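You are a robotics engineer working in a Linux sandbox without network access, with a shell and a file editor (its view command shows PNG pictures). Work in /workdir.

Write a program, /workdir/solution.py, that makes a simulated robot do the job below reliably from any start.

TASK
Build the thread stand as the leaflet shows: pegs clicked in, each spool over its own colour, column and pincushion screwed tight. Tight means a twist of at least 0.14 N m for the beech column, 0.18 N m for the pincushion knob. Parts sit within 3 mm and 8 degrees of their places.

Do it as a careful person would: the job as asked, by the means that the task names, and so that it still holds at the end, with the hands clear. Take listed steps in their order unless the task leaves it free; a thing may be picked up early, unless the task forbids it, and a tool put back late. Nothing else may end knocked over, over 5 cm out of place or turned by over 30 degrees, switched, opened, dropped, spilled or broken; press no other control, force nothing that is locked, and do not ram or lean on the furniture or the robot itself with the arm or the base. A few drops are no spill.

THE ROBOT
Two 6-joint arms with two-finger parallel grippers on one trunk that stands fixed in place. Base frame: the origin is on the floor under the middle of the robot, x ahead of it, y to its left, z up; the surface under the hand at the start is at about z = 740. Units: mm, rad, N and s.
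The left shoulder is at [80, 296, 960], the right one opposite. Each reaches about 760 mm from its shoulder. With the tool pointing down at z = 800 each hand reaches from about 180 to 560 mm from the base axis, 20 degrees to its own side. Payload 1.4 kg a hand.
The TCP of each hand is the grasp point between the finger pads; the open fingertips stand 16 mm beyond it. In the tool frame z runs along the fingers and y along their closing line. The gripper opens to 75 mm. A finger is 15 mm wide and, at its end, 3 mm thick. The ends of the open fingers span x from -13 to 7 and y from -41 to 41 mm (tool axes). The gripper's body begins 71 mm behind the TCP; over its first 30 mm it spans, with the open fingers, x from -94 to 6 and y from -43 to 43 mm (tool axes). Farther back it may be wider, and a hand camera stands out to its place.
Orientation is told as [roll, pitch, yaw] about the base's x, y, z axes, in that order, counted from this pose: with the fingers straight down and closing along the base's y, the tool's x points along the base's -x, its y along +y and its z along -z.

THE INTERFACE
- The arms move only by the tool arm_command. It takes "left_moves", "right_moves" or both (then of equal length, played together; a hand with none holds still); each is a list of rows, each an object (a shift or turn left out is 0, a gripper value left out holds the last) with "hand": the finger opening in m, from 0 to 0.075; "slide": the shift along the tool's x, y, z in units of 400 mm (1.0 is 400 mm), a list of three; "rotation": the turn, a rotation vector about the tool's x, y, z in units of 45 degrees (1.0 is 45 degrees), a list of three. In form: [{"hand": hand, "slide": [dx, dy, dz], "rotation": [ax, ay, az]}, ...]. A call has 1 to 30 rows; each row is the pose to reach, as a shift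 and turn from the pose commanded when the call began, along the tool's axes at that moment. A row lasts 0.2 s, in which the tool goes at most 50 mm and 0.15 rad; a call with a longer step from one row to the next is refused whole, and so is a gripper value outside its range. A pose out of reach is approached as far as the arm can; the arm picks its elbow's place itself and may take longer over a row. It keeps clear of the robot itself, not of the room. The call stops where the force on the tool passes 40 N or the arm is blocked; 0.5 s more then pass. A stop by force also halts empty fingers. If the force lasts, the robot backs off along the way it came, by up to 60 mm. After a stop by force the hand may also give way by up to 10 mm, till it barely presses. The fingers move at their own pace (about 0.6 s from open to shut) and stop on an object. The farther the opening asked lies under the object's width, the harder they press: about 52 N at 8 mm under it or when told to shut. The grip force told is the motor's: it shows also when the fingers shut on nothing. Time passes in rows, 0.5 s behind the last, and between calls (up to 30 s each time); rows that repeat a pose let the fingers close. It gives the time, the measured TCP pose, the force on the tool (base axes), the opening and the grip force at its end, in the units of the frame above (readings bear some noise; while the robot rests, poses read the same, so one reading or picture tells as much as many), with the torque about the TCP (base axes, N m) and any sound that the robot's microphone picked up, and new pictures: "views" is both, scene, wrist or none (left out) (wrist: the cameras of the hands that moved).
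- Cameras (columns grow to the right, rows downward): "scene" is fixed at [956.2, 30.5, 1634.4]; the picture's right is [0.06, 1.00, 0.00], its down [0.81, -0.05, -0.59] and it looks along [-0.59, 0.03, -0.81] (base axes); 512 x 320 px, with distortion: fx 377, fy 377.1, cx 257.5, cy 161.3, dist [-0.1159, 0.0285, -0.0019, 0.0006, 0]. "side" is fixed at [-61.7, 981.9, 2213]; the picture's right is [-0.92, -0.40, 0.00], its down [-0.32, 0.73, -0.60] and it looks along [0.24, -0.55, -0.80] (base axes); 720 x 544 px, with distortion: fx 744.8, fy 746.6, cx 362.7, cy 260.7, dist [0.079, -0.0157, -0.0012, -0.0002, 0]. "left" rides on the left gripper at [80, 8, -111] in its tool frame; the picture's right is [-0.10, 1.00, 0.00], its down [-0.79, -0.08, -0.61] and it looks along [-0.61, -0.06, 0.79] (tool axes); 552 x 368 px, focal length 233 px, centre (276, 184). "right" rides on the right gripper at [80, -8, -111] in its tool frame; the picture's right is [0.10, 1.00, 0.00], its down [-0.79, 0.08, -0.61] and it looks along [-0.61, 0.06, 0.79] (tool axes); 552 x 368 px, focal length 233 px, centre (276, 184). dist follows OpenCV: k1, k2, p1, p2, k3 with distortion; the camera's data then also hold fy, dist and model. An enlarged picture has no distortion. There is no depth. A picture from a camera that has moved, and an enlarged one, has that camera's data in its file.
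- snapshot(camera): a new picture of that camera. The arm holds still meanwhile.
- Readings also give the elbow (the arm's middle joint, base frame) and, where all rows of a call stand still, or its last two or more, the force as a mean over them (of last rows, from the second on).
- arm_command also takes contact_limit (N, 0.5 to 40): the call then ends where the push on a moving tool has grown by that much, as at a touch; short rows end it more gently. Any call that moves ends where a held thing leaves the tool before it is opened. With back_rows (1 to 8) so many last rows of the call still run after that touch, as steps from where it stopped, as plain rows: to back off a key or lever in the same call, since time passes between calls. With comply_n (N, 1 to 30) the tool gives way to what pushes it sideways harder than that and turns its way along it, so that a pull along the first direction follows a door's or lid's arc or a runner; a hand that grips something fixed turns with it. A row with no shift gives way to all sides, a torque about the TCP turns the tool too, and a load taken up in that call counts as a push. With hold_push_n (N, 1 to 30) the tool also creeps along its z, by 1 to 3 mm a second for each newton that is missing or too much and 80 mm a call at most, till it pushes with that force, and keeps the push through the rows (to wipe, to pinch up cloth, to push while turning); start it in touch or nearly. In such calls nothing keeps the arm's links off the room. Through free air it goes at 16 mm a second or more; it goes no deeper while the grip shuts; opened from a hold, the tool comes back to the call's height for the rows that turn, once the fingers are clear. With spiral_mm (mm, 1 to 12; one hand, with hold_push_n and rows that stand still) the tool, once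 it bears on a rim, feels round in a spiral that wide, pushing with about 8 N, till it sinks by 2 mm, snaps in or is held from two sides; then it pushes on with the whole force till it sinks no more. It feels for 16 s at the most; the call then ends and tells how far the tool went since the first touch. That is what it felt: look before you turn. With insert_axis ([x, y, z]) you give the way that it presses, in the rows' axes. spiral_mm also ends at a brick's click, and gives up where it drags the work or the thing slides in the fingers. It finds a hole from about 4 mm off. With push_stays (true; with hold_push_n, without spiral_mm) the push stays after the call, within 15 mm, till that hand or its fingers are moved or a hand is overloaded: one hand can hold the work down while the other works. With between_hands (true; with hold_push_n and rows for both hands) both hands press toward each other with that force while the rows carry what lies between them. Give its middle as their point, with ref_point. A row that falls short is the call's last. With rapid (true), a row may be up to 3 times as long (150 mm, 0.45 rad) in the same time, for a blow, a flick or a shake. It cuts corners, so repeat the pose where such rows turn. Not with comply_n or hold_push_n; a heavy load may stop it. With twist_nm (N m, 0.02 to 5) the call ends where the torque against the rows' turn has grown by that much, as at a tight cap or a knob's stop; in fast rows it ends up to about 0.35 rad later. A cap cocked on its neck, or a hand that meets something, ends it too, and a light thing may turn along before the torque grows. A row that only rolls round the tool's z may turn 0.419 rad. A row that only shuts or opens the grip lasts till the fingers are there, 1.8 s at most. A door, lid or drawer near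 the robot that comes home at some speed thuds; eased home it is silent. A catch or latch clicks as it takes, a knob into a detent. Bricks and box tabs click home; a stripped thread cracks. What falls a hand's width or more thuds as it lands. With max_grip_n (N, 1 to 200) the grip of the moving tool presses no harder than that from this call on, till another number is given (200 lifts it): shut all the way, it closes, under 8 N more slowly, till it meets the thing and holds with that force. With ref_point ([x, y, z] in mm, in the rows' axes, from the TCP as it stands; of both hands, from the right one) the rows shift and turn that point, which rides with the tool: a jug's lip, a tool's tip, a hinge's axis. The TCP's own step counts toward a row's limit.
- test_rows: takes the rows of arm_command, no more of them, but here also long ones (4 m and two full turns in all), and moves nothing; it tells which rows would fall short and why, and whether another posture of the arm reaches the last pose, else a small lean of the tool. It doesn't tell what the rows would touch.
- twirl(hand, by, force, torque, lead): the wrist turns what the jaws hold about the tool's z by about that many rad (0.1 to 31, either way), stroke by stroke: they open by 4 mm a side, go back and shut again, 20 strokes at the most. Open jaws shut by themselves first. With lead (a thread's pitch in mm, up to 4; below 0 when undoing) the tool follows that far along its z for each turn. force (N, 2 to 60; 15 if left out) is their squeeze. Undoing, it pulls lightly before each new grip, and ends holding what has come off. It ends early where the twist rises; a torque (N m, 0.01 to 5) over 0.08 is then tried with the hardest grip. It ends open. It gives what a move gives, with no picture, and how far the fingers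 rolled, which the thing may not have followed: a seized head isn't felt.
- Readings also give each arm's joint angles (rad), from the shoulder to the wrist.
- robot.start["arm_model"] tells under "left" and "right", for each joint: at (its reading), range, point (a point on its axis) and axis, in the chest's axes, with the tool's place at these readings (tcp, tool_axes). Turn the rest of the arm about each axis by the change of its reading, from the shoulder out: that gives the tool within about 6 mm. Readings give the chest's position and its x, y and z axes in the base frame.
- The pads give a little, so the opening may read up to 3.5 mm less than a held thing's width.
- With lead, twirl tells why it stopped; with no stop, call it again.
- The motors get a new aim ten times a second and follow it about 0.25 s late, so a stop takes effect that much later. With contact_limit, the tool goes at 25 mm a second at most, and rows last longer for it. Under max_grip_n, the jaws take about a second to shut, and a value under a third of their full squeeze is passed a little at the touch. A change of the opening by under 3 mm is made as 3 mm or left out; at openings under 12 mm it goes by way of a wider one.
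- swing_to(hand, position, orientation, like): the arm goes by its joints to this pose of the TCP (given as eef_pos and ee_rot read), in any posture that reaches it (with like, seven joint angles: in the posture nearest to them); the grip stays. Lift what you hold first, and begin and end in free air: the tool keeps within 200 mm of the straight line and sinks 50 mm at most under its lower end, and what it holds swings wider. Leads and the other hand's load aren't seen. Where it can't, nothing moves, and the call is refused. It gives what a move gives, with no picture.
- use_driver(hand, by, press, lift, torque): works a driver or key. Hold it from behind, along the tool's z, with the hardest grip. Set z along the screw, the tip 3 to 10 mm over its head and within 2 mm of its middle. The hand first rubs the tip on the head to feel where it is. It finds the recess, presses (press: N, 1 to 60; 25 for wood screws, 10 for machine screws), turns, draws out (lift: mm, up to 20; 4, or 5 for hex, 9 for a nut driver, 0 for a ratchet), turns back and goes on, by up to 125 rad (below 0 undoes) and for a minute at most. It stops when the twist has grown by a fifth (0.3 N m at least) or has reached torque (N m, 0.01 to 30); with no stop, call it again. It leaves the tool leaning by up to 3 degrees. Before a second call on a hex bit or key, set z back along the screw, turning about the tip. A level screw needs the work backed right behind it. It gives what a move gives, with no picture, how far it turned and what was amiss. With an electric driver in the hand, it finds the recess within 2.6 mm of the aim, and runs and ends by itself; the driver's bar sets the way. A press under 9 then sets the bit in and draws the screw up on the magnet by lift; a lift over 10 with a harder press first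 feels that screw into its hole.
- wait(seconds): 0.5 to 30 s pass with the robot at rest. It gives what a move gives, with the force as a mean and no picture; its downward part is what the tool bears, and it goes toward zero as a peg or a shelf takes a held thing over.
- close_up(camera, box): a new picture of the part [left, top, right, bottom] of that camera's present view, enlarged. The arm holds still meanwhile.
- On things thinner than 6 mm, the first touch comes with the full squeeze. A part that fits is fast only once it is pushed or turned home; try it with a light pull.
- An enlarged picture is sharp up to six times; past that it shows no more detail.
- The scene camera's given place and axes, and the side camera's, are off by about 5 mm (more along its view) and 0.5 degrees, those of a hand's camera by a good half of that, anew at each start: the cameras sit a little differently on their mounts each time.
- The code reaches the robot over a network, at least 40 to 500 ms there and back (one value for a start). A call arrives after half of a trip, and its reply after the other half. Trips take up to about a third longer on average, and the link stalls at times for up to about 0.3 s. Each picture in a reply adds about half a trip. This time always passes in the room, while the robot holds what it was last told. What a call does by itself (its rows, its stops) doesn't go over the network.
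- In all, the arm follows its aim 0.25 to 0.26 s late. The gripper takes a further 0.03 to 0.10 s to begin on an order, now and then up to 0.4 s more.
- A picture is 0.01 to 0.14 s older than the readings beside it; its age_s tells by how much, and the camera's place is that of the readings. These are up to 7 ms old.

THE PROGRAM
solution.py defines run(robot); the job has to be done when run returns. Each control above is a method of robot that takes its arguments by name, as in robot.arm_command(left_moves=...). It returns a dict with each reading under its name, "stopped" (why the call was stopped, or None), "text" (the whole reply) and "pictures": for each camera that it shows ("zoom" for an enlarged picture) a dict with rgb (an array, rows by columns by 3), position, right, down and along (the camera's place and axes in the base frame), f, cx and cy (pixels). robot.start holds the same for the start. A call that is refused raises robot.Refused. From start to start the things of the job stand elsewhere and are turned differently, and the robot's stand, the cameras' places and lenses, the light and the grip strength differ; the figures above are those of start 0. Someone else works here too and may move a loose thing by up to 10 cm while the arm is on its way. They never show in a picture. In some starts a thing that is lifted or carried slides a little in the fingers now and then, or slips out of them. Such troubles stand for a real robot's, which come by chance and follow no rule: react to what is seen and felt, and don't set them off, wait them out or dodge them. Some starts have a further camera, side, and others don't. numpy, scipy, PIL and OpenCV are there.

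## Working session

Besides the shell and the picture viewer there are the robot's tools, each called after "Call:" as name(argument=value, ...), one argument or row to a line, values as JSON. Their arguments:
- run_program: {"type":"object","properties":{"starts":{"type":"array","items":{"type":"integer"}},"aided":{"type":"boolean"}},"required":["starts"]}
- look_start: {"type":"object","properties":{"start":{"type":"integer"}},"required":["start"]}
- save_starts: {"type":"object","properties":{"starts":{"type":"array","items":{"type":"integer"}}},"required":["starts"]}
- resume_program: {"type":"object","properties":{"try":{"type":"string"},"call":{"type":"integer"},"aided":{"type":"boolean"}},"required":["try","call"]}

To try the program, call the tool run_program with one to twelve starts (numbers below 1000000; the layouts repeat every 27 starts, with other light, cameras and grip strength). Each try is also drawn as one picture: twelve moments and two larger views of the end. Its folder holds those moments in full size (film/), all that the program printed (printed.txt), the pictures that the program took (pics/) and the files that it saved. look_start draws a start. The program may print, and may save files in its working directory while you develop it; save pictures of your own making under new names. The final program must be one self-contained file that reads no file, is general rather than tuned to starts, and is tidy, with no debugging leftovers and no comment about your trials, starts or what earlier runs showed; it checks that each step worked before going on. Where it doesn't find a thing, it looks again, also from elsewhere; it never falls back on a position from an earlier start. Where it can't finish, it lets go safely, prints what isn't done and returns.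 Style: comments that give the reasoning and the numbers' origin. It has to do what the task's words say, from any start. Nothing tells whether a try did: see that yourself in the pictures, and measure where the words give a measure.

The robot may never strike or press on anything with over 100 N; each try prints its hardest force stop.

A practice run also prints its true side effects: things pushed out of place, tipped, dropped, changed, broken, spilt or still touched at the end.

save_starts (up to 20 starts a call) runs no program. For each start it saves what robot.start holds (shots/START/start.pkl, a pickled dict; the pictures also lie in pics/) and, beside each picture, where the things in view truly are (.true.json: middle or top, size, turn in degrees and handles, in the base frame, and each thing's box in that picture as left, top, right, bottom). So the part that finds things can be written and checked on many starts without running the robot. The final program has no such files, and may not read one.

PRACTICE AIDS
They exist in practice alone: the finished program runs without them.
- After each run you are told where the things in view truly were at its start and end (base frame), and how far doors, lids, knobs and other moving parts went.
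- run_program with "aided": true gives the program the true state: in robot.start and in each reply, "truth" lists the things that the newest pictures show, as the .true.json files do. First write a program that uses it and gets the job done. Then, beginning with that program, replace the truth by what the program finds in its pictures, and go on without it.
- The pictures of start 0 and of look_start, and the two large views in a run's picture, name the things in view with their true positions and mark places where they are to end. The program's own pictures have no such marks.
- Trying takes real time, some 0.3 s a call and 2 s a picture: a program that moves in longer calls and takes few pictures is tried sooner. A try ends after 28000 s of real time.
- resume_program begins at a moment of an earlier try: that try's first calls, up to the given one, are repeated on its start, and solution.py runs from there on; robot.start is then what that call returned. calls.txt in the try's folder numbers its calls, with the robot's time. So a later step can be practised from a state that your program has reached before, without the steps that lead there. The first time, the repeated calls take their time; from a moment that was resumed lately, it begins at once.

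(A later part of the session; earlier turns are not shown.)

Call:
run_program(
  starts=[2,15,33,38,40,41,43,46,49,50,51,53],
  aided=false,
)

```text
start 2: the program ran to its end; ended at 2194 s after 1125 calls; force stops 0; side effects: none; picture: runs/030_start2/film.png
truly, at the start (base frame, mm): thread stand base middle [526.0, 9.0, 760.0], turned -103.0 degrees; cotton spool middle [605.0, -366.0, 764.0], turned -113.0 degrees; cotton spool middle [500.0, -185.0, 764.0], turned 0.0 degrees; cotton spool middle [551.0, -368.0, 764.0], turned -151.0 degrees; cotton spool middle [375.0, -281.0, 764.0], turned 21.0 degrees; cotton spool middle [433.0, -323.0, 764.0], turned 90.0 degrees; bobbin shelf middle [614.0, 252.0, 757.0], turned -65.0 degrees; pink bobbin middle [385.0, -11.0, 746.0], turned 60.0 degrees; pink bobbin middle [438.0, -241.0, 750.0], turned -134.0 degrees; pink bobbin middle [370.0, -331.0, 750.0], turned -5.0 degrees; beech column middle [617.0, 383.0, 796.0], turned -85.0 degrees; spool peg middle [417.0, 370.0, 780.0], turned -85.0 degrees; spool peg middle [425.0, 285.0, 780.0], turned -85.0 degrees; spool peg middle [433.0, 201.0, 780.0], turned -85.0 degrees; spool peg middle [501.0, 337.0, 780.0], turned -85.0 degrees; spool peg middle [509.0, 248.0, 780.0], turned -85.0 degrees
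truly, at the end (base frame, mm): thread stand base middle [522.0, 11.0, 760.0], turned -128.0 degrees; cotton spool middle [472.0, 49.0, 803.0], turned -128.0 degrees; cotton spool middle [470.0, -23.0, 803.0], turned -6.0 degrees; cotton spool middle [538.0, -48.0, 803.0], turned -116.0 degrees; cotton spool middle [583.0, 9.0, 803.0], turned 35.0 degrees; cotton spool middle [543.0, 69.0, 803.0], turned 69.0 degrees; bobbin shelf middle [521.0, 11.0, 849.0], turned -125.0 degrees; pink bobbin middle [549.0, -8.0, 849.0], turned 76.0 degrees; pink bobbin middle [490.0, -3.0, 849.0], turned 91.0 degrees; pink bobbin middle [524.0, 45.0, 849.0], turned 58.0 degrees; beech column middle [522.0, 11.0, 818.0], turned -151.0 degrees; spool peg middle [584.0, 9.0, 798.0], turned -179.0 degrees; spool peg middle [543.0, 70.0, 798.0], turned -116.0 degrees; spool peg middle [539.0, -48.0, 798.0], turned -137.0 degrees; spool peg middle [473.0, 50.0, 798.0], turned 154.0 degrees; spool peg middle [470.0, -23.0, 798.0], turned -139.0 degrees
The column is tight at 0.47 N m after 4.2 turns.
The base isn't where it was expected; looking for it.
Setback: the base has been found again.
The bobbin isn't where it was expected; looking for it.
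Setback: the bobbin has turned up elsewhere.
The pincushion is tight at 0.52 N m after 6.3 turns.
The thread stand is built.

start 15: the program ran to its end; ended at 2141 s after 941 calls; force stops 0; side effects: none; picture: runs/030_start15/film.png
truly, at the start (base frame, mm): thread stand base middle [466.0, 104.0, 760.0], turned 129.0 degrees; cotton spool middle [597.0, -164.0, 764.0], turned 24.0 degrees; cotton spool middle [635.0, 29.0, 760.0], turned -61.0 degrees; cotton spool middle [483.0, -130.0, 764.0], turned -33.0 degrees; cotton spool middle [376.0, -170.0, 764.0], turned 33.0 degrees; cotton spool middle [399.0, -272.0, 764.0], turned 45.0 degrees; bobbin shelf middle [600.0, 360.0, 757.0], turned -65.0 degrees; pink bobbin middle [640.0, -100.0, 750.0], turned 106.0 degrees; pink bobbin middle [486.0, -269.0, 750.0], turned -95.0 degrees; pink bobbin middle [551.0, -165.0, 750.0], turned -169.0 degrees; beech column middle [604.0, 491.0, 796.0], turned -85.0 degrees; spool peg middle [404.0, 479.0, 780.0], turned -85.0 degrees; spool peg middle [411.0, 394.0, 780.0], turned -85.0 degrees; spool peg middle [418.0, 310.0, 780.0], turned -85.0 degrees; spool peg middle [487.0, 446.0, 780.0], turned -85.0 degrees; spool peg middle [495.0, 356.0, 780.0], turned -85.0 degrees
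truly, at the end (base frame, mm): thread stand base middle [469.0, 112.0, 760.0], turned 85.0 degrees; cotton spool middle [531.0, 106.0, 803.0], turned 55.0 degrees; cotton spool middle [493.0, 168.0, 803.0], turned -57.0 degrees; cotton spool middle [423.0, 152.0, 803.0], turned -59.0 degrees; cotton spool middle [415.0, 80.0, 803.0], turned 20.0 degrees; cotton spool middle [483.0, 51.0, 803.0], turned 66.0 degrees; bobbin shelf middle [468.0, 111.0, 849.0], turned -36.0 degrees; pink bobbin middle [488.0, 139.0, 849.0], turned 131.0 degrees; pink bobbin middle [482.0, 80.0, 849.0], turned -75.0 degrees; pink bobbin middle [434.0, 114.0, 849.0], turned -131.0 degrees; beech column middle [469.0, 112.0, 818.0], turned -168.0 degrees; spool peg middle [416.0, 79.0, 798.0], turned 178.0 degrees; spool peg middle [422.0, 152.0, 798.0], turned 140.0 degrees; spool peg middle [493.0, 169.0, 798.0], turned -99.0 degrees; spool peg middle [531.0, 106.0, 798.0], turned -161.0 degrees; spool peg middle [483.0, 51.0, 798.0], turned -141.0 degrees
The column is tight at 0.57 N m after 4.1 turns.
The pincushion is tight at 0.58 N m after 6.1 turns.
The thread stand is built.

start 33: the program ran to its end; ended at 1780 s after 851 calls; force stops 0; side effects: none; picture: runs/030_start33/film.png
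truly, at the start (base frame, mm): thread stand base middle [393.0, -9.0, 760.0], turned -7.0 degrees; cotton spool middle [530.0, -393.0, 764.0], turned 95.0 degrees; cotton spool middle [315.0, -264.0, 764.0], turned 8.0 degrees; cotton spool middle [368.0, -332.0, 764.0], turned -74.0 degrees; cotton spool middle [446.0, -285.0, 764.0], turned -166.0 degrees; cotton spool middle [345.0, -394.0, 764.0], turned 100.0 degrees; bobbin shelf middle [484.0, 234.0, 757.0], turned -67.0 degrees; pink bobbin middle [360.0, -231.0, 750.0], turned 105.0 degrees; pink bobbin middle [313.0, -338.0, 750.0], turned 57.0 degrees; pink bobbin middle [498.0, -329.0, 750.0], turned 53.0 degrees; beech column middle [493.0, 364.0, 796.0], turned -87.0 degrees; spool peg middle [293.0, 359.0, 780.0], turned -87.0 degrees; spool peg middle [297.0, 274.0, 780.0], turned -87.0 degrees; spool peg middle [302.0, 189.0, 780.0], turned -87.0 degrees; spool peg middle [375.0, 323.0, 780.0], turned -87.0 degrees; spool peg middle [379.0, 233.0, 780.0], turned -87.0 degrees
truly, at the end (base frame, mm): thread stand base middle [393.0, -9.0, 760.0], turned -7.0 degrees; cotton spool middle [386.0, -71.0, 803.0], turned 100.0 degrees; cotton spool middle [449.0, -36.0, 803.0], turned 39.0 degrees; cotton spool middle [435.0, 36.0, 803.0], turned -47.0 degrees; cotton spool middle [363.0, 44.0, 803.0], turned -104.0 degrees; cotton spool middle [332.0, -22.0, 803.0], turned -141.0 degrees; bobbin shelf middle [393.0, -10.0, 849.0], turned -127.0 degrees; pink bobbin middle [396.0, 24.0, 849.0], turned 141.0 degrees; pink bobbin middle [360.0, -24.0, 849.0], turned 109.0 degrees; pink bobbin middle [420.0, -30.0, 849.0], turned 81.0 degrees; beech column middle [393.0, -9.0, 818.0], turned -167.0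 degrees; spool peg middle [332.0, -22.0, 798.0], turned 178.0 degrees; spool peg middle [435.0, 36.0, 798.0], turned -59.0 degrees; spool peg middle [363.0, 45.0, 798.0], turned -43.0 degrees; spool peg middle [449.0, -35.0, 798.0], turned -135.0 degrees; spool peg middle [386.0, -71.0, 798.0], turned -130.0 degrees
The column is tight at 0.39 N m after 4.1 turns.
The peg isn't where it was expected; looking for it.
Setback: the peg has turned up elsewhere.
The pincushion is tight at 0.55 N m after 6.1 turns.
The thread stand is built.

start 38: the program ran to its end; ended at 1721 s after 848 calls; force stops 0; side effects: none; picture: runs/030_start38/film.png
truly, at the start (base frame, mm): thread stand base middle [429.0, 119.0, 760.0], turned 20.0 degrees; cotton spool middle [537.0, -135.0, 764.0], turned 38.0 degrees; cotton spool middle [433.0, -98.0, 764.0], turned 44.0 degrees; cotton spool middle [383.0, -250.0, 764.0], turned -61.0 degrees; cotton spool middle [545.0, -239.0, 764.0], turned 37.0 degrees; cotton spool middle [476.0, -278.0, 764.0], turned -123.0 degrees; bobbin shelf middle [585.0, 338.0, 757.0], turned -69.0 degrees; pink bobbin middle [590.0, -48.0, 758.0], turned -23.0 degrees; pink bobbin middle [615.0, -140.0, 758.0], turned -90.0 degrees; pink bobbin middle [428.0, -179.0, 750.0], turned 10.0 degrees; beech column middle [598.0, 468.0, 796.0], turned -89.0 degrees; spool peg middle [398.0, 470.0, 780.0], turned -89.0 degrees; spool peg middle [399.0, 385.0, 780.0], turned -89.0 degrees; spool peg middle [400.0, 300.0, 780.0], turned -89.0 degrees; spool peg middle [478.0, 432.0, 780.0], turned -89.0 degrees; spool peg middle [480.0, 342.0, 780.0], turned -89.0 degrees
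truly, at the end (base frame, mm): thread stand base middle [429.0, 119.0, 760.0], turned 20.0 degrees; cotton spool middle [449.0, 60.0, 803.0], turned 49.0 degrees; cotton spool middle [490.0, 120.0, 803.0], turned 110.0 degrees; cotton spool middle [445.0, 179.0, 803.0], turned -18.0 degrees; cotton spool middle [378.0, 154.0, 803.0], turned 83.0 degrees; cotton spool middle [379.0, 81.0, 803.0], turned -89.0 degrees; bobbin shelf middle [428.0, 118.0, 849.0], turned -100.0 degrees; pink bobbin middle [462.0, 112.0, 849.0], turned -12.0 degrees; pink bobbin middle [406.0, 92.0, 849.0], turned -26.0 degrees; pink bobbin middle [416.0, 151.0, 849.0], turned 37.0 degrees; beech column middle [429.0, 119.0, 818.0], turned -130.0 degrees; spool peg middle [490.0, 121.0, 798.0], turned 173.0 degrees; spool peg middle [450.0, 61.0, 798.0], turned -158.0 degrees; spool peg middle [377.0, 154.0, 798.0], turned -46.0 degrees; spool peg middle [380.0, 81.0, 798.0], turned -167.0 degrees; spool peg middle [446.0, 179.0, 798.0], turned -117.0 degrees
The column is tight at 0.31 N m after 4.1 turns.
The yellow spool isn't where it was expected; looking for it.
Setback: the yellow spool has turned up elsewhere.
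The pincushion is tight at 0.56 N m after 6.1 turns.
The thread stand is built.

start 40: the program ran to its end; ended at 1611 s after 854 calls; force stops 0; side effects: none; picture: runs/030_start40/film.png
truly, at the start (base frame, mm): thread stand base middle [395.0, 20.0, 760.0], turned 78.0 degrees; cotton spool middle [452.0, -228.0, 764.0], turned -98.0 degrees; cotton spool middle [456.0, -173.0, 764.0], turned 80.0 degrees; cotton spool middle [469.0, -294.0, 764.0], turned 173.0 degrees; cotton spool middle [335.0, -289.0, 764.0], turned 141.0 degrees; cotton spool middle [400.0, -317.0, 764.0], turned -61.0 degrees; bobbin shelf middle [566.0, 255.0, 757.0], turned -65.0 degrees; pink bobbin middle [399.0, -191.0, 750.0], turned -5.0 degrees; pink bobbin middle [556.0, -344.0, 750.0], turned 34.0 degrees; pink bobbin middle [395.0, -235.0, 750.0], turned -45.0 degrees; beech column middle [570.0, 386.0, 796.0], turned -85.0 degrees; spool peg middle [371.0, 374.0, 780.0], turned -85.0 degrees; spool peg middle [378.0, 289.0, 780.0], turned -85.0 degrees; spool peg middle [385.0, 204.0, 780.0], turned -85.0 degrees; spool peg middle [454.0, 341.0, 780.0], turned -85.0 degrees; spool peg middle [461.0, 251.0, 780.0], turned -85.0 degrees
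truly, at the end (base frame, mm): thread stand base middle [395.0, 20.0, 760.0], turned 78.0 degrees; cotton spool middle [455.0, 7.0, 803.0], turned -91.0 degrees; cotton spool middle [427.0, 74.0, 803.0], turned 119.0 degrees; cotton spool middle [354.0, 66.0, 803.0], turned -113.0 degrees; cotton spool middle [337.0, -5.0, 803.0], turned 172.0 degrees; cotton spool middle [400.0, -42.0, 803.0], turned -52.0 degrees; bobbin shelf middle [394.0, 21.0, 849.0], turned -43.0 degrees; pink bobbin middle [404.0, -12.0, 849.0], turned -25.0 degrees; pink bobbin middle [417.0, 46.0, 849.0], turned 48.0 degrees; pink bobbin middle [360.0, 28.0, 849.0], turned -27.0 degrees; beech column middle [395.0, 20.0, 818.0], turned -131.0 degrees; spool peg middle [353.0, 67.0, 798.0], turned -78.0 degrees; spool peg middle [455.0, 7.0, 798.0], turned -123.0 degrees; spool peg middle [338.0, -5.0, 798.0], turned -151.0 degrees; spool peg middle [401.0, -41.0, 798.0], turned -139.0 degrees; spool peg middle [426.0, 74.0, 798.0], turned -107.0 degrees
The column is tight at 0.73 N m after 4.1 turns.
The pincushion isn't where it was expected; looking for it.
Setback: the pincushion has turned up elsewhere.
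The pincushion is tight at 0.88 N m after 6.2 turns.
The thread stand is built.

start 41: the program ran to its end; ended at 1595 s after 843 calls; force stops 0; side effects: none; picture: runs/030_start41/film.png
truly, at the start (base frame, mm): thread stand base middle [441.0, 116.0, 760.0], turned -105.0 degrees; cotton spool middle [520.0, -160.0, 764.0], turned -58.0 degrees; cotton spool middle [314.0, -29.0, 760.0], turned -126.0 degrees; cotton spool middle [570.0, -196.0, 764.0], turned 5.0 degrees; cotton spool middle [327.0, -258.0, 764.0], turned 103.0 degrees; cotton spool middle [381.0, -257.0, 764.0], turned 30.0 degrees; bobbin shelf middle [560.0, 360.0, 757.0], turned -72.0 degrees; pink bobbin middle [301.0, 64.0, 746.0], turned -70.0 degrees; pink bobbin middle [358.0, -135.0, 750.0], turned -73.0 degrees; pink bobbin middle [480.0, -240.0, 750.0], turned 106.0 degrees; beech column middle [579.0, 490.0, 796.0], turned -92.0 degrees; spool peg middle [379.0, 501.0, 780.0], turned -92.0 degrees; spool peg middle [376.0, 416.0, 780.0], turned -92.0 degrees; spool peg middle [374.0, 331.0, 780.0], turned -92.0 degrees; spool peg middle [458.0, 458.0, 780.0], turned -92.0 degrees; spool peg middle [455.0, 368.0, 780.0], turned -92.0 degrees
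truly, at the end (base frame, mm): thread stand base middle [441.0, 117.0, 760.0], turned -105.0 degrees; cotton spool middle [381.0, 132.0, 803.0], turned -9.0 degrees; cotton spool middle [408.0, 65.0, 803.0], turned -118.0 degrees; cotton spool middle [479.0, 68.0, 803.0], turned 43.0 degrees; cotton spool middle [498.0, 139.0, 803.0], turned 94.0 degrees; cotton spool middle [437.0, 178.0, 804.0], turned -38.0 degrees; bobbin shelf middle [441.0, 116.0, 849.0], turned -99.0 degrees; pink bobbin middle [419.0, 89.0, 849.0], turned -47.0 degrees; pink bobbin middle [475.0, 111.0, 849.0], turned -32.0 degrees; pink bobbin middle [429.0, 148.0, 849.0], turned 164.0 degrees; beech column middle [441.0, 117.0, 818.0], turned -138.0 degrees; spool peg middle [381.0, 133.0, 798.0], turned 131.0 degrees; spool peg middle [499.0, 139.0, 798.0], turned -130.0 degrees; spool peg middle [438.0, 179.0, 798.0], turned -95.0 degrees; spool peg middle [480.0, 68.0, 798.0], turned -140.0 degrees; spool peg middle [407.0, 65.0, 798.0], turned -134.0 degrees
The column is tight at 0.46 N m after 4.1 turns.
The pincushion is tight at 0.49 N m after 6.1 turns.
The thread stand is built.

start 43: the program ran to its end; ended at 1041 s after 516 calls; force stops 0; side effects: none; picture: runs/030_start43/film.png
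truly, at the start (base frame, mm): thread stand base middle [410.0, 123.0, 760.0], turned 109.0 degrees; cotton spool middle [273.0, -274.0, 764.0], turned -177.0 degrees; cotton spool middle [291.0, -93.0, 764.0], turned -171.0 degrees; cotton spool middle [519.0, -205.0, 764.0], turned -73.0 degrees; cotton spool middle [339.0, -157.0, 764.0], turned 125.0 degrees; cotton spool middle [443.0, -150.0, 764.0], turned -67.0 degrees; bobbin shelf middle [490.0, 354.0, 757.0], turned -67.0 degrees; pink bobbin middle [253.0, 39.0, 746.0], turned 109.0 degrees; pink bobbin middle [348.0, -267.0, 750.0], turned 5.0 degrees; pink bobbin middle [510.0, -268.0, 750.0], turned -169.0 degrees; beech column middle [498.0, 485.0, 796.0], turned -87.0 degrees; spool peg middle [298.0, 479.0, 780.0], turned -87.0 degrees; spool peg middle [302.0, 394.0, 780.0], turned -87.0 degrees; spool peg middle [307.0, 309.0, 780.0], turned -87.0 degrees; spool peg middle [380.0, 443.0, 780.0], turned -87.0 degrees; spool peg middle [385.0, 354.0, 780.0], turned -87.0 degrees
truly, at the end (base frame, mm): thread stand base middle [410.0, 123.0, 760.0], turned 109.0 degrees; cotton spool middle [303.0, -184.0, 764.0], turned -177.0 degrees; cotton spool middle [291.0, -93.0, 764.0], turned -171.0 degrees; cotton spool middle [519.0, -205.0, 764.0], turned -73.0 degrees; cotton spool middle [339.0, -157.0, 764.0], turned 125.0 degrees; cotton spool middle [443.0, -150.0, 764.0], turned -67.0 degrees; bobbin shelf middle [490.0, 354.0, 757.0], turned -67.0 degrees; pink bobbin middle [253.0, 39.0, 746.0], turned 109.0 degrees; pink bobbin middle [348.0, -267.0, 750.0], turned 5.0 degrees; pink bobbin middle [510.0, -268.0, 750.0], turned -169.0 degrees; beech column middle [410.0, 123.0, 818.0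], turned -131.0 degrees; spool peg middle [410.0, 185.0, 798.0], turned -127.0 degrees; spool peg middle [469.0, 143.0, 798.0], turned -127.0 degrees; spool peg middle [351.0, 142.0, 798.0], turned 171.0 degrees; spool peg middle [447.0, 74.0, 798.0], turned -138.0 degrees; spool peg middle [374.0, 73.0, 798.0], turned -139.0 degrees
The column is tight at 0.44 N m after 4.1 turns.
The red spool isn't where it was expected; looking for it.
Setback: the red spool has turned up elsewhere.
Setback: the peg doesn't show in its place.
Not done: peg, red spool, yellow spool, green spool, blue spool, white spool, shelf, bobbin, bobbin, bobbin, pincushion.

start 46: the program ran to its end; ended at 1849 s after 871 calls; force stops 0; side effects: none; picture: runs/030_start46/film.png
truly, at the start (base frame, mm): thread stand base middle [427.0, -26.0, 760.0], turned -107.0 degrees; cotton spool middle [299.0, -284.0, 764.0], turned 179.0 degrees; cotton spool middle [425.0, -218.0, 764.0], turned 92.0 degrees; cotton spool middle [523.0, -374.0, 764.0], turned 55.0 degrees; cotton spool middle [294.0, -361.0, 764.0], turned 22.0 degrees; cotton spool middle [348.0, -381.0, 764.0], turned -176.0 degrees; bobbin shelf middle [504.0, 202.0, 757.0], turned -69.0 degrees; pink bobbin middle [265.0, -96.0, 746.0], turned 65.0 degrees; pink bobbin middle [507.0, -312.0, 750.0], turned -20.0 degrees; pink bobbin middle [461.0, -287.0, 750.0], turned 98.0 degrees; beech column middle [517.0, 332.0, 796.0], turned -89.0 degrees; spool peg middle [317.0, 333.0, 780.0], turned -89.0 degrees; spool peg middle [318.0, 248.0, 780.0], turned -89.0 degrees; spool peg middle [320.0, 163.0, 780.0], turned -89.0 degrees; spool peg middle [397.0, 295.0, 780.0], turned -89.0 degrees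; spool peg middle [399.0, 205.0, 780.0], turned -89.0 degrees
truly, at the end (base frame, mm): thread stand base middle [426.0, -24.0, 760.0], turned -108.0 degrees; cotton spool middle [367.0, -5.0, 803.0], turned -77.0 degrees; cotton spool middle [390.0, -75.0, 803.0], turned 138.0 degrees; cotton spool middle [462.0, -74.0, 803.0], turned 104.0 degrees; cotton spool middle [485.0, -4.0, 803.0], turned -4.0 degrees; cotton spool middle [426.0, 37.0, 803.0], turned -115.0 degrees; bobbin shelf middle [425.0, -24.0, 849.0], turned -106.0 degrees; pink bobbin middle [401.0, -48.0, 849.0], turned 78.0 degrees; pink bobbin middle [458.0, -34.0, 849.0], turned 18.0 degrees; pink bobbin middle [417.0, 9.0, 849.0], turned 150.0 degrees; beech column middle [426.0, -24.0, 818.0], turned -128.0 degrees; spool peg middle [367.0, -5.0, 798.0], turned 149.0 degrees; spool peg middle [390.0, -74.0, 798.0], turned -128.0 degrees; spool peg middle [426.0, 38.0, 797.0], turned -72.0 degrees; spool peg middle [485.0, -5.0, 798.0], turned -156.0 degrees; spool peg middle [463.0, -74.0, 798.0], turned -110.0 degrees
The column is tight at 0.56 N m after 4.1 turns.
The peg isn't where it was expected; looking for it.
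Setback: the peg has turned up elsewhere.
The pincushion is tight at 0.61 N m after 6.1 turns.
The thread stand is built.

start 49: the program ran to its end; ended at 1779 s after 919 calls; force stops 0; side effects: none; picture: runs/030_start49/film.png
truly, at the start (base frame, mm): thread stand base middle [494.0, -36.0, 760.0], turned -30.0 degrees; cotton spool middle [398.0, -381.0, 764.0], turned 3.0 degrees; cotton spool middle [574.0, -262.0, 764.0], turned 146.0 degrees; cotton spool middle [461.0, -373.0, 764.0], turned -168.0 degrees; cotton spool middle [591.0, -390.0, 764.0], turned -77.0 degrees; cotton spool middle [463.0, -429.0, 764.0], turned 22.0 degrees; bobbin shelf middle [585.0, 207.0, 757.0], turned -68.0 degrees; pink bobbin middle [473.0, -216.0, 750.0], turned -117.0 degrees; pink bobbin middle [381.0, -289.0, 750.0], turned -59.0 degrees; pink bobbin middle [435.0, -293.0, 750.0], turned 130.0 degrees; beech column middle [597.0, 337.0, 796.0], turned -88.0 degrees; spool peg middle [397.0, 337.0, 780.0], turned -88.0 degrees; spool peg middle [399.0, 252.0, 780.0], turned -88.0 degrees; spool peg middle [402.0, 167.0, 780.0], turned -88.0 degrees; spool peg middle [478.0, 299.0, 780.0], turned -88.0 degrees; spool peg middle [480.0, 209.0, 780.0], turned -88.0 degrees
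truly, at the end (base frame, mm): thread stand base middle [494.0, -36.0, 760.0], turned -30.0 degrees; cotton spool middle [463.0, -90.0, 803.0], turned 71.0 degrees; cotton spool middle [535.0, -83.0, 803.0], turned -179.0 degrees; cotton spool middle [551.0, -11.0, 803.0], turned -87.0 degrees; cotton spool middle [487.0, 26.0, 803.0], turned -22.0 degrees; cotton spool middle [433.0, -23.0, 803.0], turned 25.0 degrees; bobbin shelf middle [494.0, -37.0, 849.0], turned -30.0 degrees; pink bobbin middle [459.0, -36.0, 849.0], turned -79.0 degrees; pink bobbin middle [511.0, -7.0, 849.0], turned -29.0 degrees; pink bobbin middle [510.0, -67.0, 849.0], turned -147.0 degrees; beech column middle [494.0, -36.0, 818.0], turned -129.0 degrees; spool peg middle [434.0, -23.0, 798.0], turned 179.0 degrees; spool peg middle [551.0, -11.0, 798.0], turned -132.0 degrees; spool peg middle [535.0, -82.0, 798.0], turned -122.0 degrees; spool peg middle [463.0, -89.0, 798.0], turned -128.0 degrees; spool peg middle [488.0, 26.0, 798.0], turned -75.0 degrees
The column is tight at 0.40 N m after 4.1 turns.
The pincushion is tight at 0.71 N m after 6.2 turns.
The thread stand is built.

start 50: the program ran to its end; ended at 1963 s after 848 calls; force stops 0; side effects: none; picture: runs/030_start50/film.png
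truly, at the start (base frame, mm): thread stand base middle [419.0, 5.0, 760.0], turned -85.0 degrees; cotton spool middle [349.0, -245.0, 764.0], turned -86.0 degrees; cotton spool middle [243.0, -18.0, 760.0], turned 126.0 degrees; cotton spool middle [284.0, -237.0, 764.0], turned -90.0 degrees; cotton spool middle [275.0, -317.0, 764.0], turned -64.0 degrees; cotton spool middle [347.0, -292.0, 764.0], turned 96.0 degrees; bobbin shelf middle [494.0, 284.0, 757.0], turned -67.0 degrees; pink bobbin middle [495.0, -179.0, 750.0], turned -39.0 degrees; pink bobbin middle [479.0, -253.0, 750.0], turned -139.0 degrees; pink bobbin middle [403.0, -242.0, 750.0], turned -156.0 degrees; beech column middle [502.0, 415.0, 796.0], turned -87.0 degrees; spool peg middle [302.0, 409.0, 780.0], turned -87.0 degrees; spool peg middle [306.0, 325.0, 780.0], turned -87.0 degrees; spool peg middle [311.0, 240.0, 780.0], turned -87.0 degrees; spool peg middle [384.0, 374.0, 780.0], turned -87.0 degrees; spool peg middle [389.0, 284.0, 780.0], turned -87.0 degrees
truly, at the end (base frame, mm): thread stand base middle [419.0, 5.0, 760.0], turned -85.0 degrees; cotton spool middle [357.0, 0.0, 803.0], turned -89.0 degrees; cotton spool middle [406.0, -55.0, 803.0], turned 121.0 degrees; cotton spool middle [472.0, -28.0, 803.0], turned -171.0 degrees; cotton spool middle [466.0, 45.0, 803.0], turned -92.0 degrees; cotton spool middle [396.0, 62.0, 803.0], turned 106.0 degrees; bobbin shelf middle [420.0, 4.0, 849.0], turned -86.0 degrees; pink bobbin middle [454.0, 7.0, 849.0], turned -16.0 degrees; pink bobbin middle [404.0, -27.0, 849.0], turned -67.0 degrees; pink bobbin middle [400.0, 33.0, 849.0], turned -77.0 degrees; beech column middle [419.0, 5.0, 818.0], turned -151.0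 degrees; spool peg middle [358.0, 0.0, 798.0], turned 154.0 degrees; spool peg middle [395.0, 62.0, 798.0], turned -71.0 degrees; spool peg middle [466.0, 46.0, 798.0], turned -118.0 degrees; spool peg middle [472.0, -27.0, 798.0], turned -157.0 degrees; spool peg middle [405.0, -55.0, 798.0], turned -143.0 degrees
The column is tight at 0.45 N m after 4.1 turns.
The pincushion is tight at 0.59 N m after 6.1 turns.
The thread stand is built.

start 51: the program ran to its end; ended at 1739 s after 921 calls; force stops 0; side effects: none; picture: runs/030_start51/film.png
truly, at the start (base frame, mm): thread stand base middle [463.0, 18.0, 760.0], turned 131.0 degrees; cotton spool middle [410.0, -373.0, 764.0], turned -44.0 degrees; cotton spool middle [591.0, -263.0, 764.0], turned 179.0 degrees; cotton spool middle [447.0, -221.0, 764.0], turned 78.0 degrees; cotton spool middle [513.0, -243.0, 764.0], turned -156.0 degrees; cotton spool middle [352.0, -287.0, 764.0], turned -90.0 degrees; bobbin shelf middle [543.0, 257.0, 757.0], turned -67.0 degrees; pink bobbin middle [422.0, -172.0, 750.0], turned -118.0 degrees; pink bobbin middle [444.0, -278.0, 750.0], turned 43.0 degrees; pink bobbin middle [373.0, -246.0, 750.0], turned 82.0 degrees; beech column middle [552.0, 387.0, 796.0], turned -87.0 degrees; spool peg middle [352.0, 383.0, 780.0], turned -87.0 degrees; spool peg middle [356.0, 298.0, 780.0], turned -87.0 degrees; spool peg middle [360.0, 213.0, 780.0], turned -87.0 degrees; spool peg middle [434.0, 347.0, 780.0], turned -87.0 degrees; spool peg middle [438.0, 257.0, 780.0], turned -87.0 degrees
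truly, at the end (base frame, mm): thread stand base middle [463.0, 18.0, 760.0], turned 132.0 degrees; cotton spool middle [509.0, 59.0, 803.0], turned 25.0 degrees; cotton spool middle [438.0, 75.0, 803.0], turned -149.0 degrees; cotton spool middle [402.0, 12.0, 803.0], turned 76.0 degrees; cotton spool middle [449.0, -43.0, 803.0], turned -90.0 degrees; cotton spool middle [517.0, -14.0, 803.0], turned -9.0 degrees; bobbin shelf middle [463.0, 19.0, 849.0], turned -110.0 degrees; pink bobbin middle [437.0, -4.0, 849.0], turned -126.0 degrees; pink bobbin middle [496.0, 7.0, 849.0], turned 84.0 degrees; pink bobbin middle [457.0, 52.0, 849.0], turned 109.0 degrees; beech column middle [463.0, 18.0, 818.0], turned -134.0 degrees; spool peg middle [450.0, -43.0, 798.0], turned -125.0 degrees; spool peg middle [439.0, 75.0, 798.0], turned -63.0 degrees; spool peg middle [510.0, 59.0, 798.0], turned -98.0 degrees; spool peg middle [402.0, 12.0, 798.0], turned 170.0 degrees; spool peg middle [517.0, -14.0, 798.0], turned -127.0 degrees
The column is tight at 0.40 N m after 4.1 turns.
The white spool isn't where it was expected; looking for it.
Setback: the white spool has turned up elsewhere.
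The base isn't where it was expected; looking for it.
Setback: the base has been found again.
The pincushion is tight at 0.69 N m after 6.2 turns.
The thread stand is built.

start 53: the program ran to its end; ended at 1877 s after 817 calls; force stops 0; side effects: none; picture: runs/030_start53/film.png
truly, at the start (base frame, mm): thread stand base middle [353.0, 58.0, 760.0], turned 166.0 degrees; cotton spool middle [388.0, -188.0, 764.0], turned -180.0 degrees; cotton spool middle [320.0, -184.0, 764.0], turned 57.0 degrees; cotton spool middle [446.0, -239.0, 764.0], turned 106.0 degrees; cotton spool middle [371.0, -272.0, 764.0], turned 93.0 degrees; cotton spool middle [536.0, -191.0, 764.0], turned -5.0 degrees; bobbin shelf middle [572.0, 299.0, 757.0], turned -70.0 degrees; pink bobbin middle [609.0, -18.0, 746.0], turned -172.0 degrees; pink bobbin middle [497.0, -280.0, 750.0], turned 170.0 degrees; pink bobbin middle [428.0, -184.0, 750.0], turned -6.0 degrees; beech column middle [588.0, 429.0, 796.0], turned -90.0 degrees; spool peg middle [388.0, 435.0, 780.0], turned -90.0 degrees; spool peg middle [387.0, 350.0, 780.0], turned -90.0 degrees; spool peg middle [387.0, 265.0, 780.0], turned -90.0 degrees; spool peg middle [467.0, 395.0, 780.0], turned -90.0 degrees; spool peg middle [467.0, 305.0, 780.0], turned -90.0 degrees
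truly, at the end (base frame, mm): thread stand base middle [353.0, 58.0, 760.0], turned 166.0 degrees; cotton spool middle [368.0, 118.0, 803.0], turned -142.0 degrees; cotton spool middle [300.0, 91.0, 803.0], turned 118.0 degrees; cotton spool middle [305.0, 18.0, 803.0], turned 141.0 degrees; cotton spool middle [376.0, 0.0, 803.0], turned 104.0 degrees; cotton spool middle [415.0, 62.0, 803.0], turned 23.0 degrees; bobbin shelf middle [353.0, 59.0, 849.0], turned 165.0 degrees; pink bobbin middle [344.0, 25.0, 849.0], turned 166.0 degrees; pink bobbin middle [327.0, 84.0, 849.0], turned -135.0 degrees; pink bobbin middle [386.0, 69.0, 849.0], turned 28.0 degrees; beech column middle [353.0, 58.0, 818.0], turned -140.0 degrees; spool peg middle [376.0, 1.0, 798.0], turned -137.0 degrees; spool peg middle [368.0, 118.0, 798.0], turned -121.0 degrees; spool peg middle [306.0, 18.0, 798.0], turned -161.0 degrees; spool peg middle [415.0, 62.0, 798.0], turned -140.0 degrees; spool peg middle [301.0, 91.0, 798.0], turned 148.0 degrees
The column is tight at 0.59 N m after 4.1 turns.
The pincushion is tight at 0.51 N m after 6.1 turns.
The thread stand is built.
```

```bash
cd /workdir; n=$(grep -n "doesn't show in its place" runs/030_start43/notes.txt | head -1 | cut -d: -f1); sed -n "$((n-22)),$((n+40))p" runs/030_start43/notes.txt | cut -c1-170; cat vw.py | head -70
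```

```text
     #110 confirm red spool sup 0.75 cov 1.00 [1.  1.4 2.6] [ 0.1 -0.7 -0. ] 
      new slots red spool True
     #111 spot red spool sup 0.76 cov 1.00 [-0.9  0.1  1. ] [-0.2 -0.1  2. ] 
hunted red spool [ 315.9 -186.   745.1] 8.537736462515939e-07 
PRINT Setback: the red spool has turned up elsewhere.
SETBACK the red spool has turned up elsewhere call 378 t=771 real 1221
PLAN spool call 379 t=774 real 1226 [(np.float64(0.5), 'left', 10), (np.float64(0.5), 'right', 10), (np.float64(0.5), 'right', 20), (np.float64(0.6), 'right', 20), (np.fl
     #112 spot red spool sup 0.70 cov 1.00 [ 0.6  2.7 -1.7] [0.6 1.4 0. ] 
   down [-2.5 -2.7 -0.2] [ 0.1  0.2 -0.8]
     #113 spot red spool sup 0.62 cov 1.00 [-0.9 -0.4 -0.5] [0.5 1.6 0. ] 
   aimed [-0.4  2.2  0.4] [ 1.9 -0.9 -0.7]
   shut spool 27.8
     #114 held red spool sup 0.48 cov 0.90 [ 0.1 -0.  -1.2] [ 1.4 -1.5 -4.2] 
     #115 held red spool sup 0.55 cov 0.90 [-0. -0. -0.] [-0.  0. -0.] 
     #116 base base sup 0.66 cov 0.87 [-0.4 -0.3  0.4] [-0.1  0.  -0.1] 
     #117 inspect peg sup 0.77 cov 0.16 [-0.2 -0.1  0.5] [-0.1 -0.1  6.9] 
   line_up aside 3.5 tilt 1.1 height 18.6
     #118 held red spool sup 0.55 cov 0.90 [-0. -0. -0.] [-0.  0. -0.] 
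     #119 base base sup 0.67 cov 0.85 [0.  0.  0.5] [-0.1  0.   0.1] 
     #120 inspect peg sup 0.27 cov 0.14 [-0.4  0.6 -0. ] [-0.1 -0.1 -0.2] 
     #121 find base sup 0.69 cov 0.95 [0.3 0.6 0.1] [-0.2 -0.1 -0.1] 
   orient [  5.  82. 112. 111.  79.]
PRINT Setback: the peg doesn't show in its place.
SETBACK the peg doesn't show in its place call 409 t=845 real 1322
     #122 base base sup 0.71 cov 0.96 [-0.3  0.1  0.5] [-0. -0.  0.] 
     #123 inspect peg sup 0.84 cov 1.00 [ 0.4  0.  -0. ] [ 0.1 -0.  -2.2] 
   excess 0.2338049509380714
PRINT The peg is on.
PLAN spool call 411 t=845 real 1326 [(np.float64(0.6), 'left', None)]
     #124 held red spool sup 0.53 cov 0.90 [0. 0. 0.] [-0. -0. -0.] 
     #125 held red spool sup 0.58 cov 0.90 [-0.  0. -0.] [-0.  0. -0.] 
     #126 base base sup 0.64 cov 0.90 [-0.5 -0.3  0.4] [-0.1  0.1  0. ] 
     #127 inspect peg sup 0.44 cov 0.33 [-0.2 -0.1  0.4] [ -0.    0.2 -12.9] 
   line_up aside 3.2 tilt 0.6 height 20.0
     #128 held red spool sup 0.58 cov 0.90 [ 0.  0. -0.] [-0.  0. -0.] 
     #129 base base sup 0.66 cov 0.87 [ 0.6  0.2 -0.1] [-0.  -0.  -0.1] 
     #130 inspect peg sup 0.56 cov 0.12 [-0.2 -0.   0.2] [-0.1 -0.1  0.1] 
     #131 find base sup 0.68 cov 0.95 [-0.6 -0.5 -0.4] [-0.  -0.1 -0.2] 
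   orient [  5.  81. 112. 111.  79.]
PRINT Setback: the peg doesn't show in its place.
SETBACK the peg doesn't show in its place call 425 t=871 real 1369
     #132 base base sup 0.71 cov 0.96 [-0.1  0.1  0.1] [ 0.1 -0.   0. ] 
     #133 inspect peg sup 0.85 cov 1.00 [ 0.2  0.  -0. ] [ 0.2 -0.3  4.8] 
   excess 0.264859402666984
PRINT The peg is on.
PLAN spool call 427 t=871 real 1373 [(np.float64(0.6), 'left', None)]
     #134 held red spool sup 0.53 cov 0.90 [0. 0. 0.] [ 0. -0.  0.] 
     #135 held red spool sup 0.60 cov 0.90 [-0.  0. -0.] [-0.  0. -0.] 
     #136 base base sup 0.64 cov 0.88 [ 0.8 -0.3  0.4] [-0.2 -0.   0.3] 
     #137 inspect peg sup 0.61 cov 0.20 [-0.3 -0.2  0.2] [-0.2  0.1  2.3] 
   line_up aside 1.3 tilt 0.6 height 18.5
     #138 held red spool sup 0.64 cov 0.87 [1.3 0.2 0.3] [-2.6  2.   5.7] 
     #139 base base sup 0.67 cov 0.84 [-0.7  0.4 -0.1] [-0.   0.  -0.1] 
     #140 inspect peg sup 0.00 cov 0.00 [-0.1  0.2  0. ] [-0.   0.1  0. ] 
     #141 find base sup 0.68 cov 0.94 [0.6 0.2 0.3] [-0.1 -0.1 -0. ] 
   orient [  4.  81. 112. 111.  79.]
PRINT Setback: the peg doesn't show in its place.
SETBACK the peg doesn't show in its place call 441 t=897 real 1414
     #142 base base sup 0.71 cov 0.96 [-0.2  0.1  0.4] [-0. -0.  0.] 
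     #143 inspect peg sup 0.83 cov 1.00 [ 0.3  0.1 -0. ] [ 0.1 -0.   0.2] 
   excess 0.2676699068233656
PRINT The peg is on.
PLAN spool call 443 t=897 real 1418 [(np.float64(0.5), 'left', None)]
"""vw.py RUN n n ... : draws logged views with the fitted model (green) and the expected one (red)"""
import sys,pickle
from off import *
KINDS={k.name:k for k in (BASE,*PARTS)}
def read(run):
    f=open(f'runs/{run}/views.pkl','rb'); start=pickle.load(f); L={}
    while True:
        try: l=pickle.load(f)
        except Exception: break
        L[l['n']]=l; l['errors']=np.r_[l['errors'],np.zeros(27-len(l['errors']))]
    r=Rb(); r.start=start; return Bench(r),L
def restore(b,l):
    """the view and the bench's things as they were; returns view, thing"""
    a=b.arms[l['side']=='right']; a.q,a.opening,a.cast=l['q'],l['opening'],l['cast']; b.calibration.state[a.slots]=l['errors']
    b.things=[]; it=None
    for name,colour,pose,mounted,this in l['things']:
        t=Thing(KINDS[name],pose,colour)
        if name=='base': b.base=t
        if mounted: t.attach(b.base)
        b.things.append(t)
        if this: it=t
    return View(a,cv2.imdecode(l['jpg'],1),l['focal'],l['centre']),it
def picture(b,l,marks=True):
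    v,t=restore(b,l); im=v.rgb[...,::-1].copy()
    if l['kind'] and marks:
        sh=Shape.of(b.stand,b.base.pose) if l['kind']=='base' else KINDS[l['kind']].shape
        if l['kind']!='base': draw(v,sh,l['before'],im,(0,0,255))
        draw(v,sh,l['pose'],im)
    cv2.putText(im,'%d %s %s %s'%(l['n'],l['tag'],l['kind'],l['support'] and round(l['support'],2)),(4,16),0,.55,(0,255,255),1)
    return im
if __name__=='__main__':
    ims=[]; marks='-r' not in sys.argv
    for a in sys.argv[1:]:
        if 'start' in a: b,L=read(a)
        elif a[0]!='-': ims.append(picture(b,L[int(a)],marks))
    tile('v/m.png',min(3,len(ims)) if len(ims)!=4 else 2,ims); print(ims[0].shape)
```

```bash
cd /workdir && cat src/p4_vision.py
```

```text
# ---------------------------------------------------------------------------------------- seeing

class Sighting:
    """A fitted pose with its covariance, and the share of the model's edges that the picture bears out."""

    def __init__(self, pose, covariance, support, coverage):
        self.pose, self.covariance, self.support, self.coverage = pose, covariance, support, coverage
        self.quality = support * min(1.0, coverage / 0.85)


class View:
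    """A picture of a hand camera, with the arm's state when it was taken."""

    def __init__(self, arm, rgb, focal, centre):
        self.arm, self.rgb, self.focal, self.centre = arm, rgb, focal, centre
        self.q, self.faces = arm.q, hand_faces(arm.opening)
        self.size = np.array(rgb.shape[1::-1])
        # Edges are weighed against the brightness round them; the 25 keeps the grain in the darks down.
        self.image = self.colours = cv2.GaussianBlur(rgb.astype(np.float32) + 25, (0, 0), 0.8)
        self.grain = None
        self.refresh()

    @classmethod
    def take(cls, arm, points):
        """An enlarged picture that just holds these points of the room."""
        local = carry(inv(arm.tool() @ arm.true_lens(arm.errors)), points)
        pixels = np.clip(local[:, :2] / np.maximum(local[:, 2:], 1) * arm.focal + arm.centre, 0, arm.size)
        half = arm.size / 2 * np.clip((np.ptp(pixels, axis=0) / arm.size).max(), 1 / 6, 1)   # sharp up to six times
        middle = np.clip((pixels.min(0) + pixels.max(0)) / 2, half, arm.size - half)
        box = np.round(np.r_[middle - half, middle + half]).astype(int).tolist()
        picture = arm.robot.close_up(camera=arm.side, box=box)["pictures"]["zoom"]
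        return cls(arm, np.asarray(picture["rgb"]), picture["f"], np.array([picture["cx"], picture["cy"]]))

    def refresh(self):
        """Places the camera by the calibration as it now stands."""
        self.tool = self.arm.tool(self.q)
        self.camera = self.tool @ self.arm.true_lens(self.arm.errors)
        self.eye = self.camera[:3, 3]

    def reduced(self, point, pixels_per_mm):
        """The same view, no finer than so many pixels to a millimetre at a point."""
        scale = pixels_per_mm * norm(point - self.eye) / self.focal
        if scale > 0.9:
            return self
        view = copy(self)
        view.image = cv2.GaussianBlur(cv2.resize(self.image, None, fx=scale, fy=scale, interpolation=cv2.INTER_AREA), (0, 0), 0.7)
        view.size, view.grain = np.array(view.image.shape[1::-1]), None
        view.focal, view.centre = self.focal * scale, self.centre * scale
        return view

    def suited(self, kind, pose, facing=0.77):
        """The view and the shape to fit a loose part by.

        A bobbin on its side mirrors the table in its steel. So unless it faces the camera with a
        flange, its thread is fitted alone, in a picture of pinkness.
        """
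        ray = pose[:3, 3] - self.eye
        if kind is not BOBBIN or abs(pose[2, 2]) > 0.4 or abs(pose[:3, 2] @ ray) > facing * norm(ray):
            return self, kind.shape
        pinkness = np.log(self.image) @ np.float32([1, -2, 1]) - np.float32(self.arm.cast.sum())
        view = copy(self)
        view.image, view.grain = np.exp(2 * np.clip(np.dstack([pinkness] * 3), 0.02, 0.45)), None
        return view, THREAD

    def project(self, points):
        local = (points - self.eye) @ self.camera[:3, :3]
        return local[..., :2] / np.maximum(local[..., 2:], 1) * self.focal + self.centre - 0.5

    def sample(self, image, pixels, border=cv2.BORDER_REPLICATE):
        flat = pixels.astype(np.float32).reshape(len(pixels), -1, 2)
        return cv2.remap(image, flat, None, cv2.INTER_LINEAR, borderMode=border).reshape(*pixels.shape[:-1], -1)

    def shows(self, points, solids=None):
        """Which points lie in the picture, and neither behind the hand nor behind the cylinders."""
        pixels = self.project(points)
        seen = (pixels > 3).all(1) & (pixels < self.size - 4).all(1)
        to_tool = inv(self.tool)
        seen &= ~behind_hand(carry(to_tool, points), carry(to_tool, self.eye[None])[0], self.faces)
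        return seen if solids is None else seen & ~blocked(points, self.eye, solids)

    def hue(self, points, solids):
        """The colour at those of the points that show, as logarithms of red and blue over green; or None."""
        points = points[self.shows(points, solids)]
        if len(points) < 3:
            return None
        red, green, blue = np.log(self.sample(self.colours, self.project(points))).T
        return np.median([red - green, blue - green], axis=1) - self.arm.cast

    def band_hue(self, kind, pose, solids):
        """The colour of a part's thread or velvet; None if it has none, or none shows."""
        if not kind.band:
            return None
        radius, bottom, top = kind.band
        eye = carry(inv(pose), self.eye[None])[0]
        angles, heights = grid(np.arctan2(eye[1], eye[0]) + span(0.75, 0.25), np.linspace(bottom, top, 5)).T
        points = np.c_[radius * np.cos(angles), radius * np.sin(angles), heights]
        return self.hue(carry(pose, points[~blocked(points, eye, kind.shape.solids)]), solids)

    def outline(self, shape, pose, spacing):
        """The edge points of a shape that it doesn't hide itself, in its axes, with their normals in the picture."""
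        eye = carry(inv(pose), self.eye[None])[0]
        points, directions = shape.edges(eye, spacing * norm(eye) / self.focal)
        keep = ~blocked(points, eye, shape.solids[["d" not in marks for marks in shape.marks]])
        points, directions = points[keep], directions[keep]
        along = self.project(carry(pose, points + 0.05 * directions)) - self.project(carry(pose, points))
        return points, along[:, ::-1] * (1, -1) / (norm(along, axis=1)[:, None] + 1e-12)

    def edges_across(self, pixels, normals, reach):
        """The edges that cross each normal within reach pixels: how far out, and how clear (0 to 1)."""
        steps = np.arange(-reach - 2, reach + 3.0)
        lines = pixels[:, None] + steps[:, None] * normals[:, None]
        sideways = (normals[:, ::-1] * (1, -1))[:, None]
        profile = sum(self.sample(self.image, lines + offset * sideways) for offset in (-2, 0, 2)) / 3
        slope = (profile[:, 2:] - profile[:, :-2]) / 2 / profile.mean(1, keepdims=True)
        grey = slope.mean(2)
        # Changes of hue count double: shadows change the brightness alone.
        strength = np.sqrt(grey ** 2 + 4 * ((slope - grey[..., None]) ** 2).mean(2))
        before, peak, after = strength[:, :-2], strength[:, 1:-1], strength[:, 2:]
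        offsets = steps[2:-2] + np.clip(0.5 * (before - after) / np.minimum(before - 2 * peak + after, -1e-9), -0.5, 0.5)
        return offsets, ((peak > before) & (peak >= after)) * peak ** 2 / (peak ** 2 + 0.03 ** 2)

    def fit(self, shape, pose, spreads, solids=None, reaches=(6, 3, 3), expected=None):
        """Moves a shape from a first pose onto the picture's edges.

        spreads (a covariance of shift and turn) says how far it may stray from the expected pose.
        """
        expected = pose if expected is None else expected
        prior = inv(spreads)
        for reach in reaches:
            points, normals = self.outline(shape, pose, 5.0)
            seen = self.shows(carry(pose, points), solids)
            if seen.sum() < 12:
                return Sighting(pose, spreads, 0.0, 0.0)
            points, normals = points[seen], normals[seen]
            pixels = self.project(carry(pose, points))
            offsets, clarity = self.edges_across(pixels, normals, reach)
            rows = np.arange(len(points))
            # Each point follows the clearest edge near it, and "near" narrows from round to round.
            for near in np.geomspace(0.6 * reach, max(0.2 * reach, 0.6), 5):
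                places = carry(pose, points)
                errors = offsets - ((self.project(places) - pixels) * normals).sum(1)[:, None]
                weights = clarity * np.exp(-0.5 * (errors / near) ** 2)
                best = weights.argmax(1)
                weights, errors = weights[rows, best], errors[rows, best]
                local = (places - self.eye) @ self.camera[:3, :3]
                pull = np.c_[normals, -(normals * local[:, :2]).sum(1) / local[:, 2]] * self.focal / local[:, 2:]
                pull = pull @ self.camera[:3, :3].T
                slope = np.c_[pull, np.cross(places - pose[:3, 3], pull)]
                weighted = slope.T * weights / 4                     # neighbouring points err alike
                covariance = inv(weighted @ slope + prior)
                pose = displaced(pose, covariance @ (weighted @ errors - prior @ difference(pose, expected)))
        return Sighting(pose, covariance, weights.mean(), seen.mean())

    def scan(self, shape, pose, offsets, solids=None):
        """How well the picture's edges run along a shape's outline (up to 0.5), for each shift of its pose."""
        if self.grain is None:
            smooth = cv2.GaussianBlur(np.log(self.image), (0, 0), 1.0)
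            across, down = (cv2.Sobel(smooth, -1, *order) / 8 for order in ((1, 0), (0, 1)))
            across, down = (2 * slope - slope.mean(2, keepdims=True) for slope in (across, down))
            xx, xy, yy = (across * across).mean(2), (across * down).mean(2), (down * down).mean(2)
            self.grain = cv2.GaussianBlur(np.dstack([xx - yy, 2 * xy]) / (xx + yy + 0.015 ** 2)[..., None], (0, 0), 1.2)
        points, normals = self.outline(shape, pose, 5.0)
        points = carry(pose, points)
        seen = self.shows(points, solids)
        if seen.sum() <= 0.3 * len(seen):
            return np.zeros(len(offsets))
        pick = np.flatnonzero(seen)[::seen.sum() // 150 + 1]
        doubled = np.c_[normals[pick, 0] ** 2 - normals[pick, 1] ** 2, 2 * normals[pick, 0] * normals[pick, 1]]
        grain = self.sample(self.grain, self.project(points[pick] + offsets[:, None]), cv2.BORDER_CONSTANT)
        return np.einsum("ijk,jk->i", grain, doubled) / len(pick) / 2


def reddish(hue):
    """Wood, trays and steel lie below 0 in the sum of both hues, whatever the light; pink thread above 0.25."""
    return hue is None or hue.sum(-1) > 0.13


def spread(shift_mm, turn_rad):
    """A covariance of shift and turn from spreads, given for all three axes alike or for each."""
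    return np.diag(np.r_[np.broadcast_to(shift_mm, 3), np.broadcast_to(turn_rad, 3)] ** 2.0)


def peaks(scores, places, apart, count):
    """The indices of the best scores whose places lie apart."""
    scores, best = scores.copy(), []
    while len(best) < count and scores.max() > 0:
        best.append(scores.argmax())
        scores[norm(places - places[best[-1]], axis=1) < apart] = 0
    return best


def search(view, shape, starts, offsets, spreads, solids, expected=None, tries=3):
    """The best fit of a shape among the start poses shifted by the offsets.

    The spreads count from the expected pose or, if there is none, from each pose that is tried.
    """
    # Finer than 4.5 pixels to a millimetre, a picture only adds the facets and the grain of things.
    coarse, middling, fine = (view.reduced(starts[0][:3, 3], pixels)
                              for pixels in (sharpness(shape), 1.6 * sharpness(shape), 4.5))
    scores = np.concatenate([coarse.scan(shape, start, offsets, solids) for start in starts])
    poses = (shift(offsets) @ np.array(starts)[:, None]).reshape(-1, 4, 4)
    landmarks = carry(poses, np.array([[0, 0, 0], [0, 0, shape.top]])).reshape(-1, 6)
    anchors = poses if expected is None else [expected] * len(poses)
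    best, expected = Sighting(starts[0], spreads, 0.0, 0.0), anchors[0]
    for index in peaks(scores, landmarks, 5 / sharpness(shape), tries):
        rough = coarse.fit(shape, poses[index], spreads, solids, (6, 4), anchors[index])
        sighting = middling.fit(shape, rough.pose, spreads, solids, (4, 3), anchors[index])
        if sighting.support > best.support:
            best, expected = sighting, anchors[index]
    # A flange has two edges a millimetre apart, and the fit may have settled on the wrong one.
    ray = best.pose[:3, 3] - view.eye
    starts = shift(np.vstack([np.outer((0, -0.8, 0.8), view.camera[:3, 1]), np.outer((-2, 2), ray / norm(ray))])) @ best.pose
    return max((fine.fit(shape, start, spreads, solids, (5, 3, 3), expected) for start in starts),
               key=lambda sighting: sighting.support)


def sharpness(shape):
    """Pixels to a millimetre for a search: enough for the outline, too few for the thread's texture."""
    return float(np.clip(40 / shape.radius, 0.7, 2.0))


def sweep(view, kind, attitudes, solids, count):
    """The best sightings of a kind of thing, in any of these attitudes, anywhere on the table in a view."""
    view, shape = view.suited(kind, attitudes[0], facing=1.0)
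    step = 2.5 / sharpness(shape)
    # The outline is worked out once for each tile of 40 mm, and shifted about within it.
    cells = round(40 / step)
    offsets = grid(*[(np.arange(cells) - (cells - 1) / 2) * step] * 2, [0])
    tiles = grid(*(np.arange(low, high, cells * step) for low, high in WORK_AREA), [kind.foot if tilt_of(attitudes[0]) < 0.1 else TRAY - 1])
    pixels = view.project(tiles + shape.top / 2 * Z)
    tiles = tiles[(pixels > -20).all(1) & (pixels < view.size + 20).all(1) & (gap(tiles[:, None], solids) > -25)]
    if not len(tiles):
        return []
    coarse = view.reduced(tiles.mean(0), sharpness(shape))
    starts = (shift(tiles)[:, None] @ attitudes).reshape(-1, 4, 4)
    scores = np.concatenate([coarse.scan(shape, start, offsets, solids) for start in starts])
    middles = (carry(starts, np.array([[0, 0, shape.top / 2]])) + offsets).reshape(-1, 3)
    scores[gap(middles[:, None] * (1, 1, 0) + (TRAY + 8) * Z, solids) < 0.7 * min(shape.radius, shape.top)] = 0
    sightings = []
    for index in peaks(scores, middles, 8, count):
        start = shift(offsets[index % len(offsets)]) @ starts[index // len(offsets)]
        spreads = spread((10, 10, 3), (0.03, 0.03, 0.3) if tilt_of(start) < 0.1 else 0.2)
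        rough = coarse.fit(shape, start, spreads, solids, (5, 3))
        sightings.append(view.fit(shape, rough.pose, spreads, solids, (4, 3), start))
    return sightings
```

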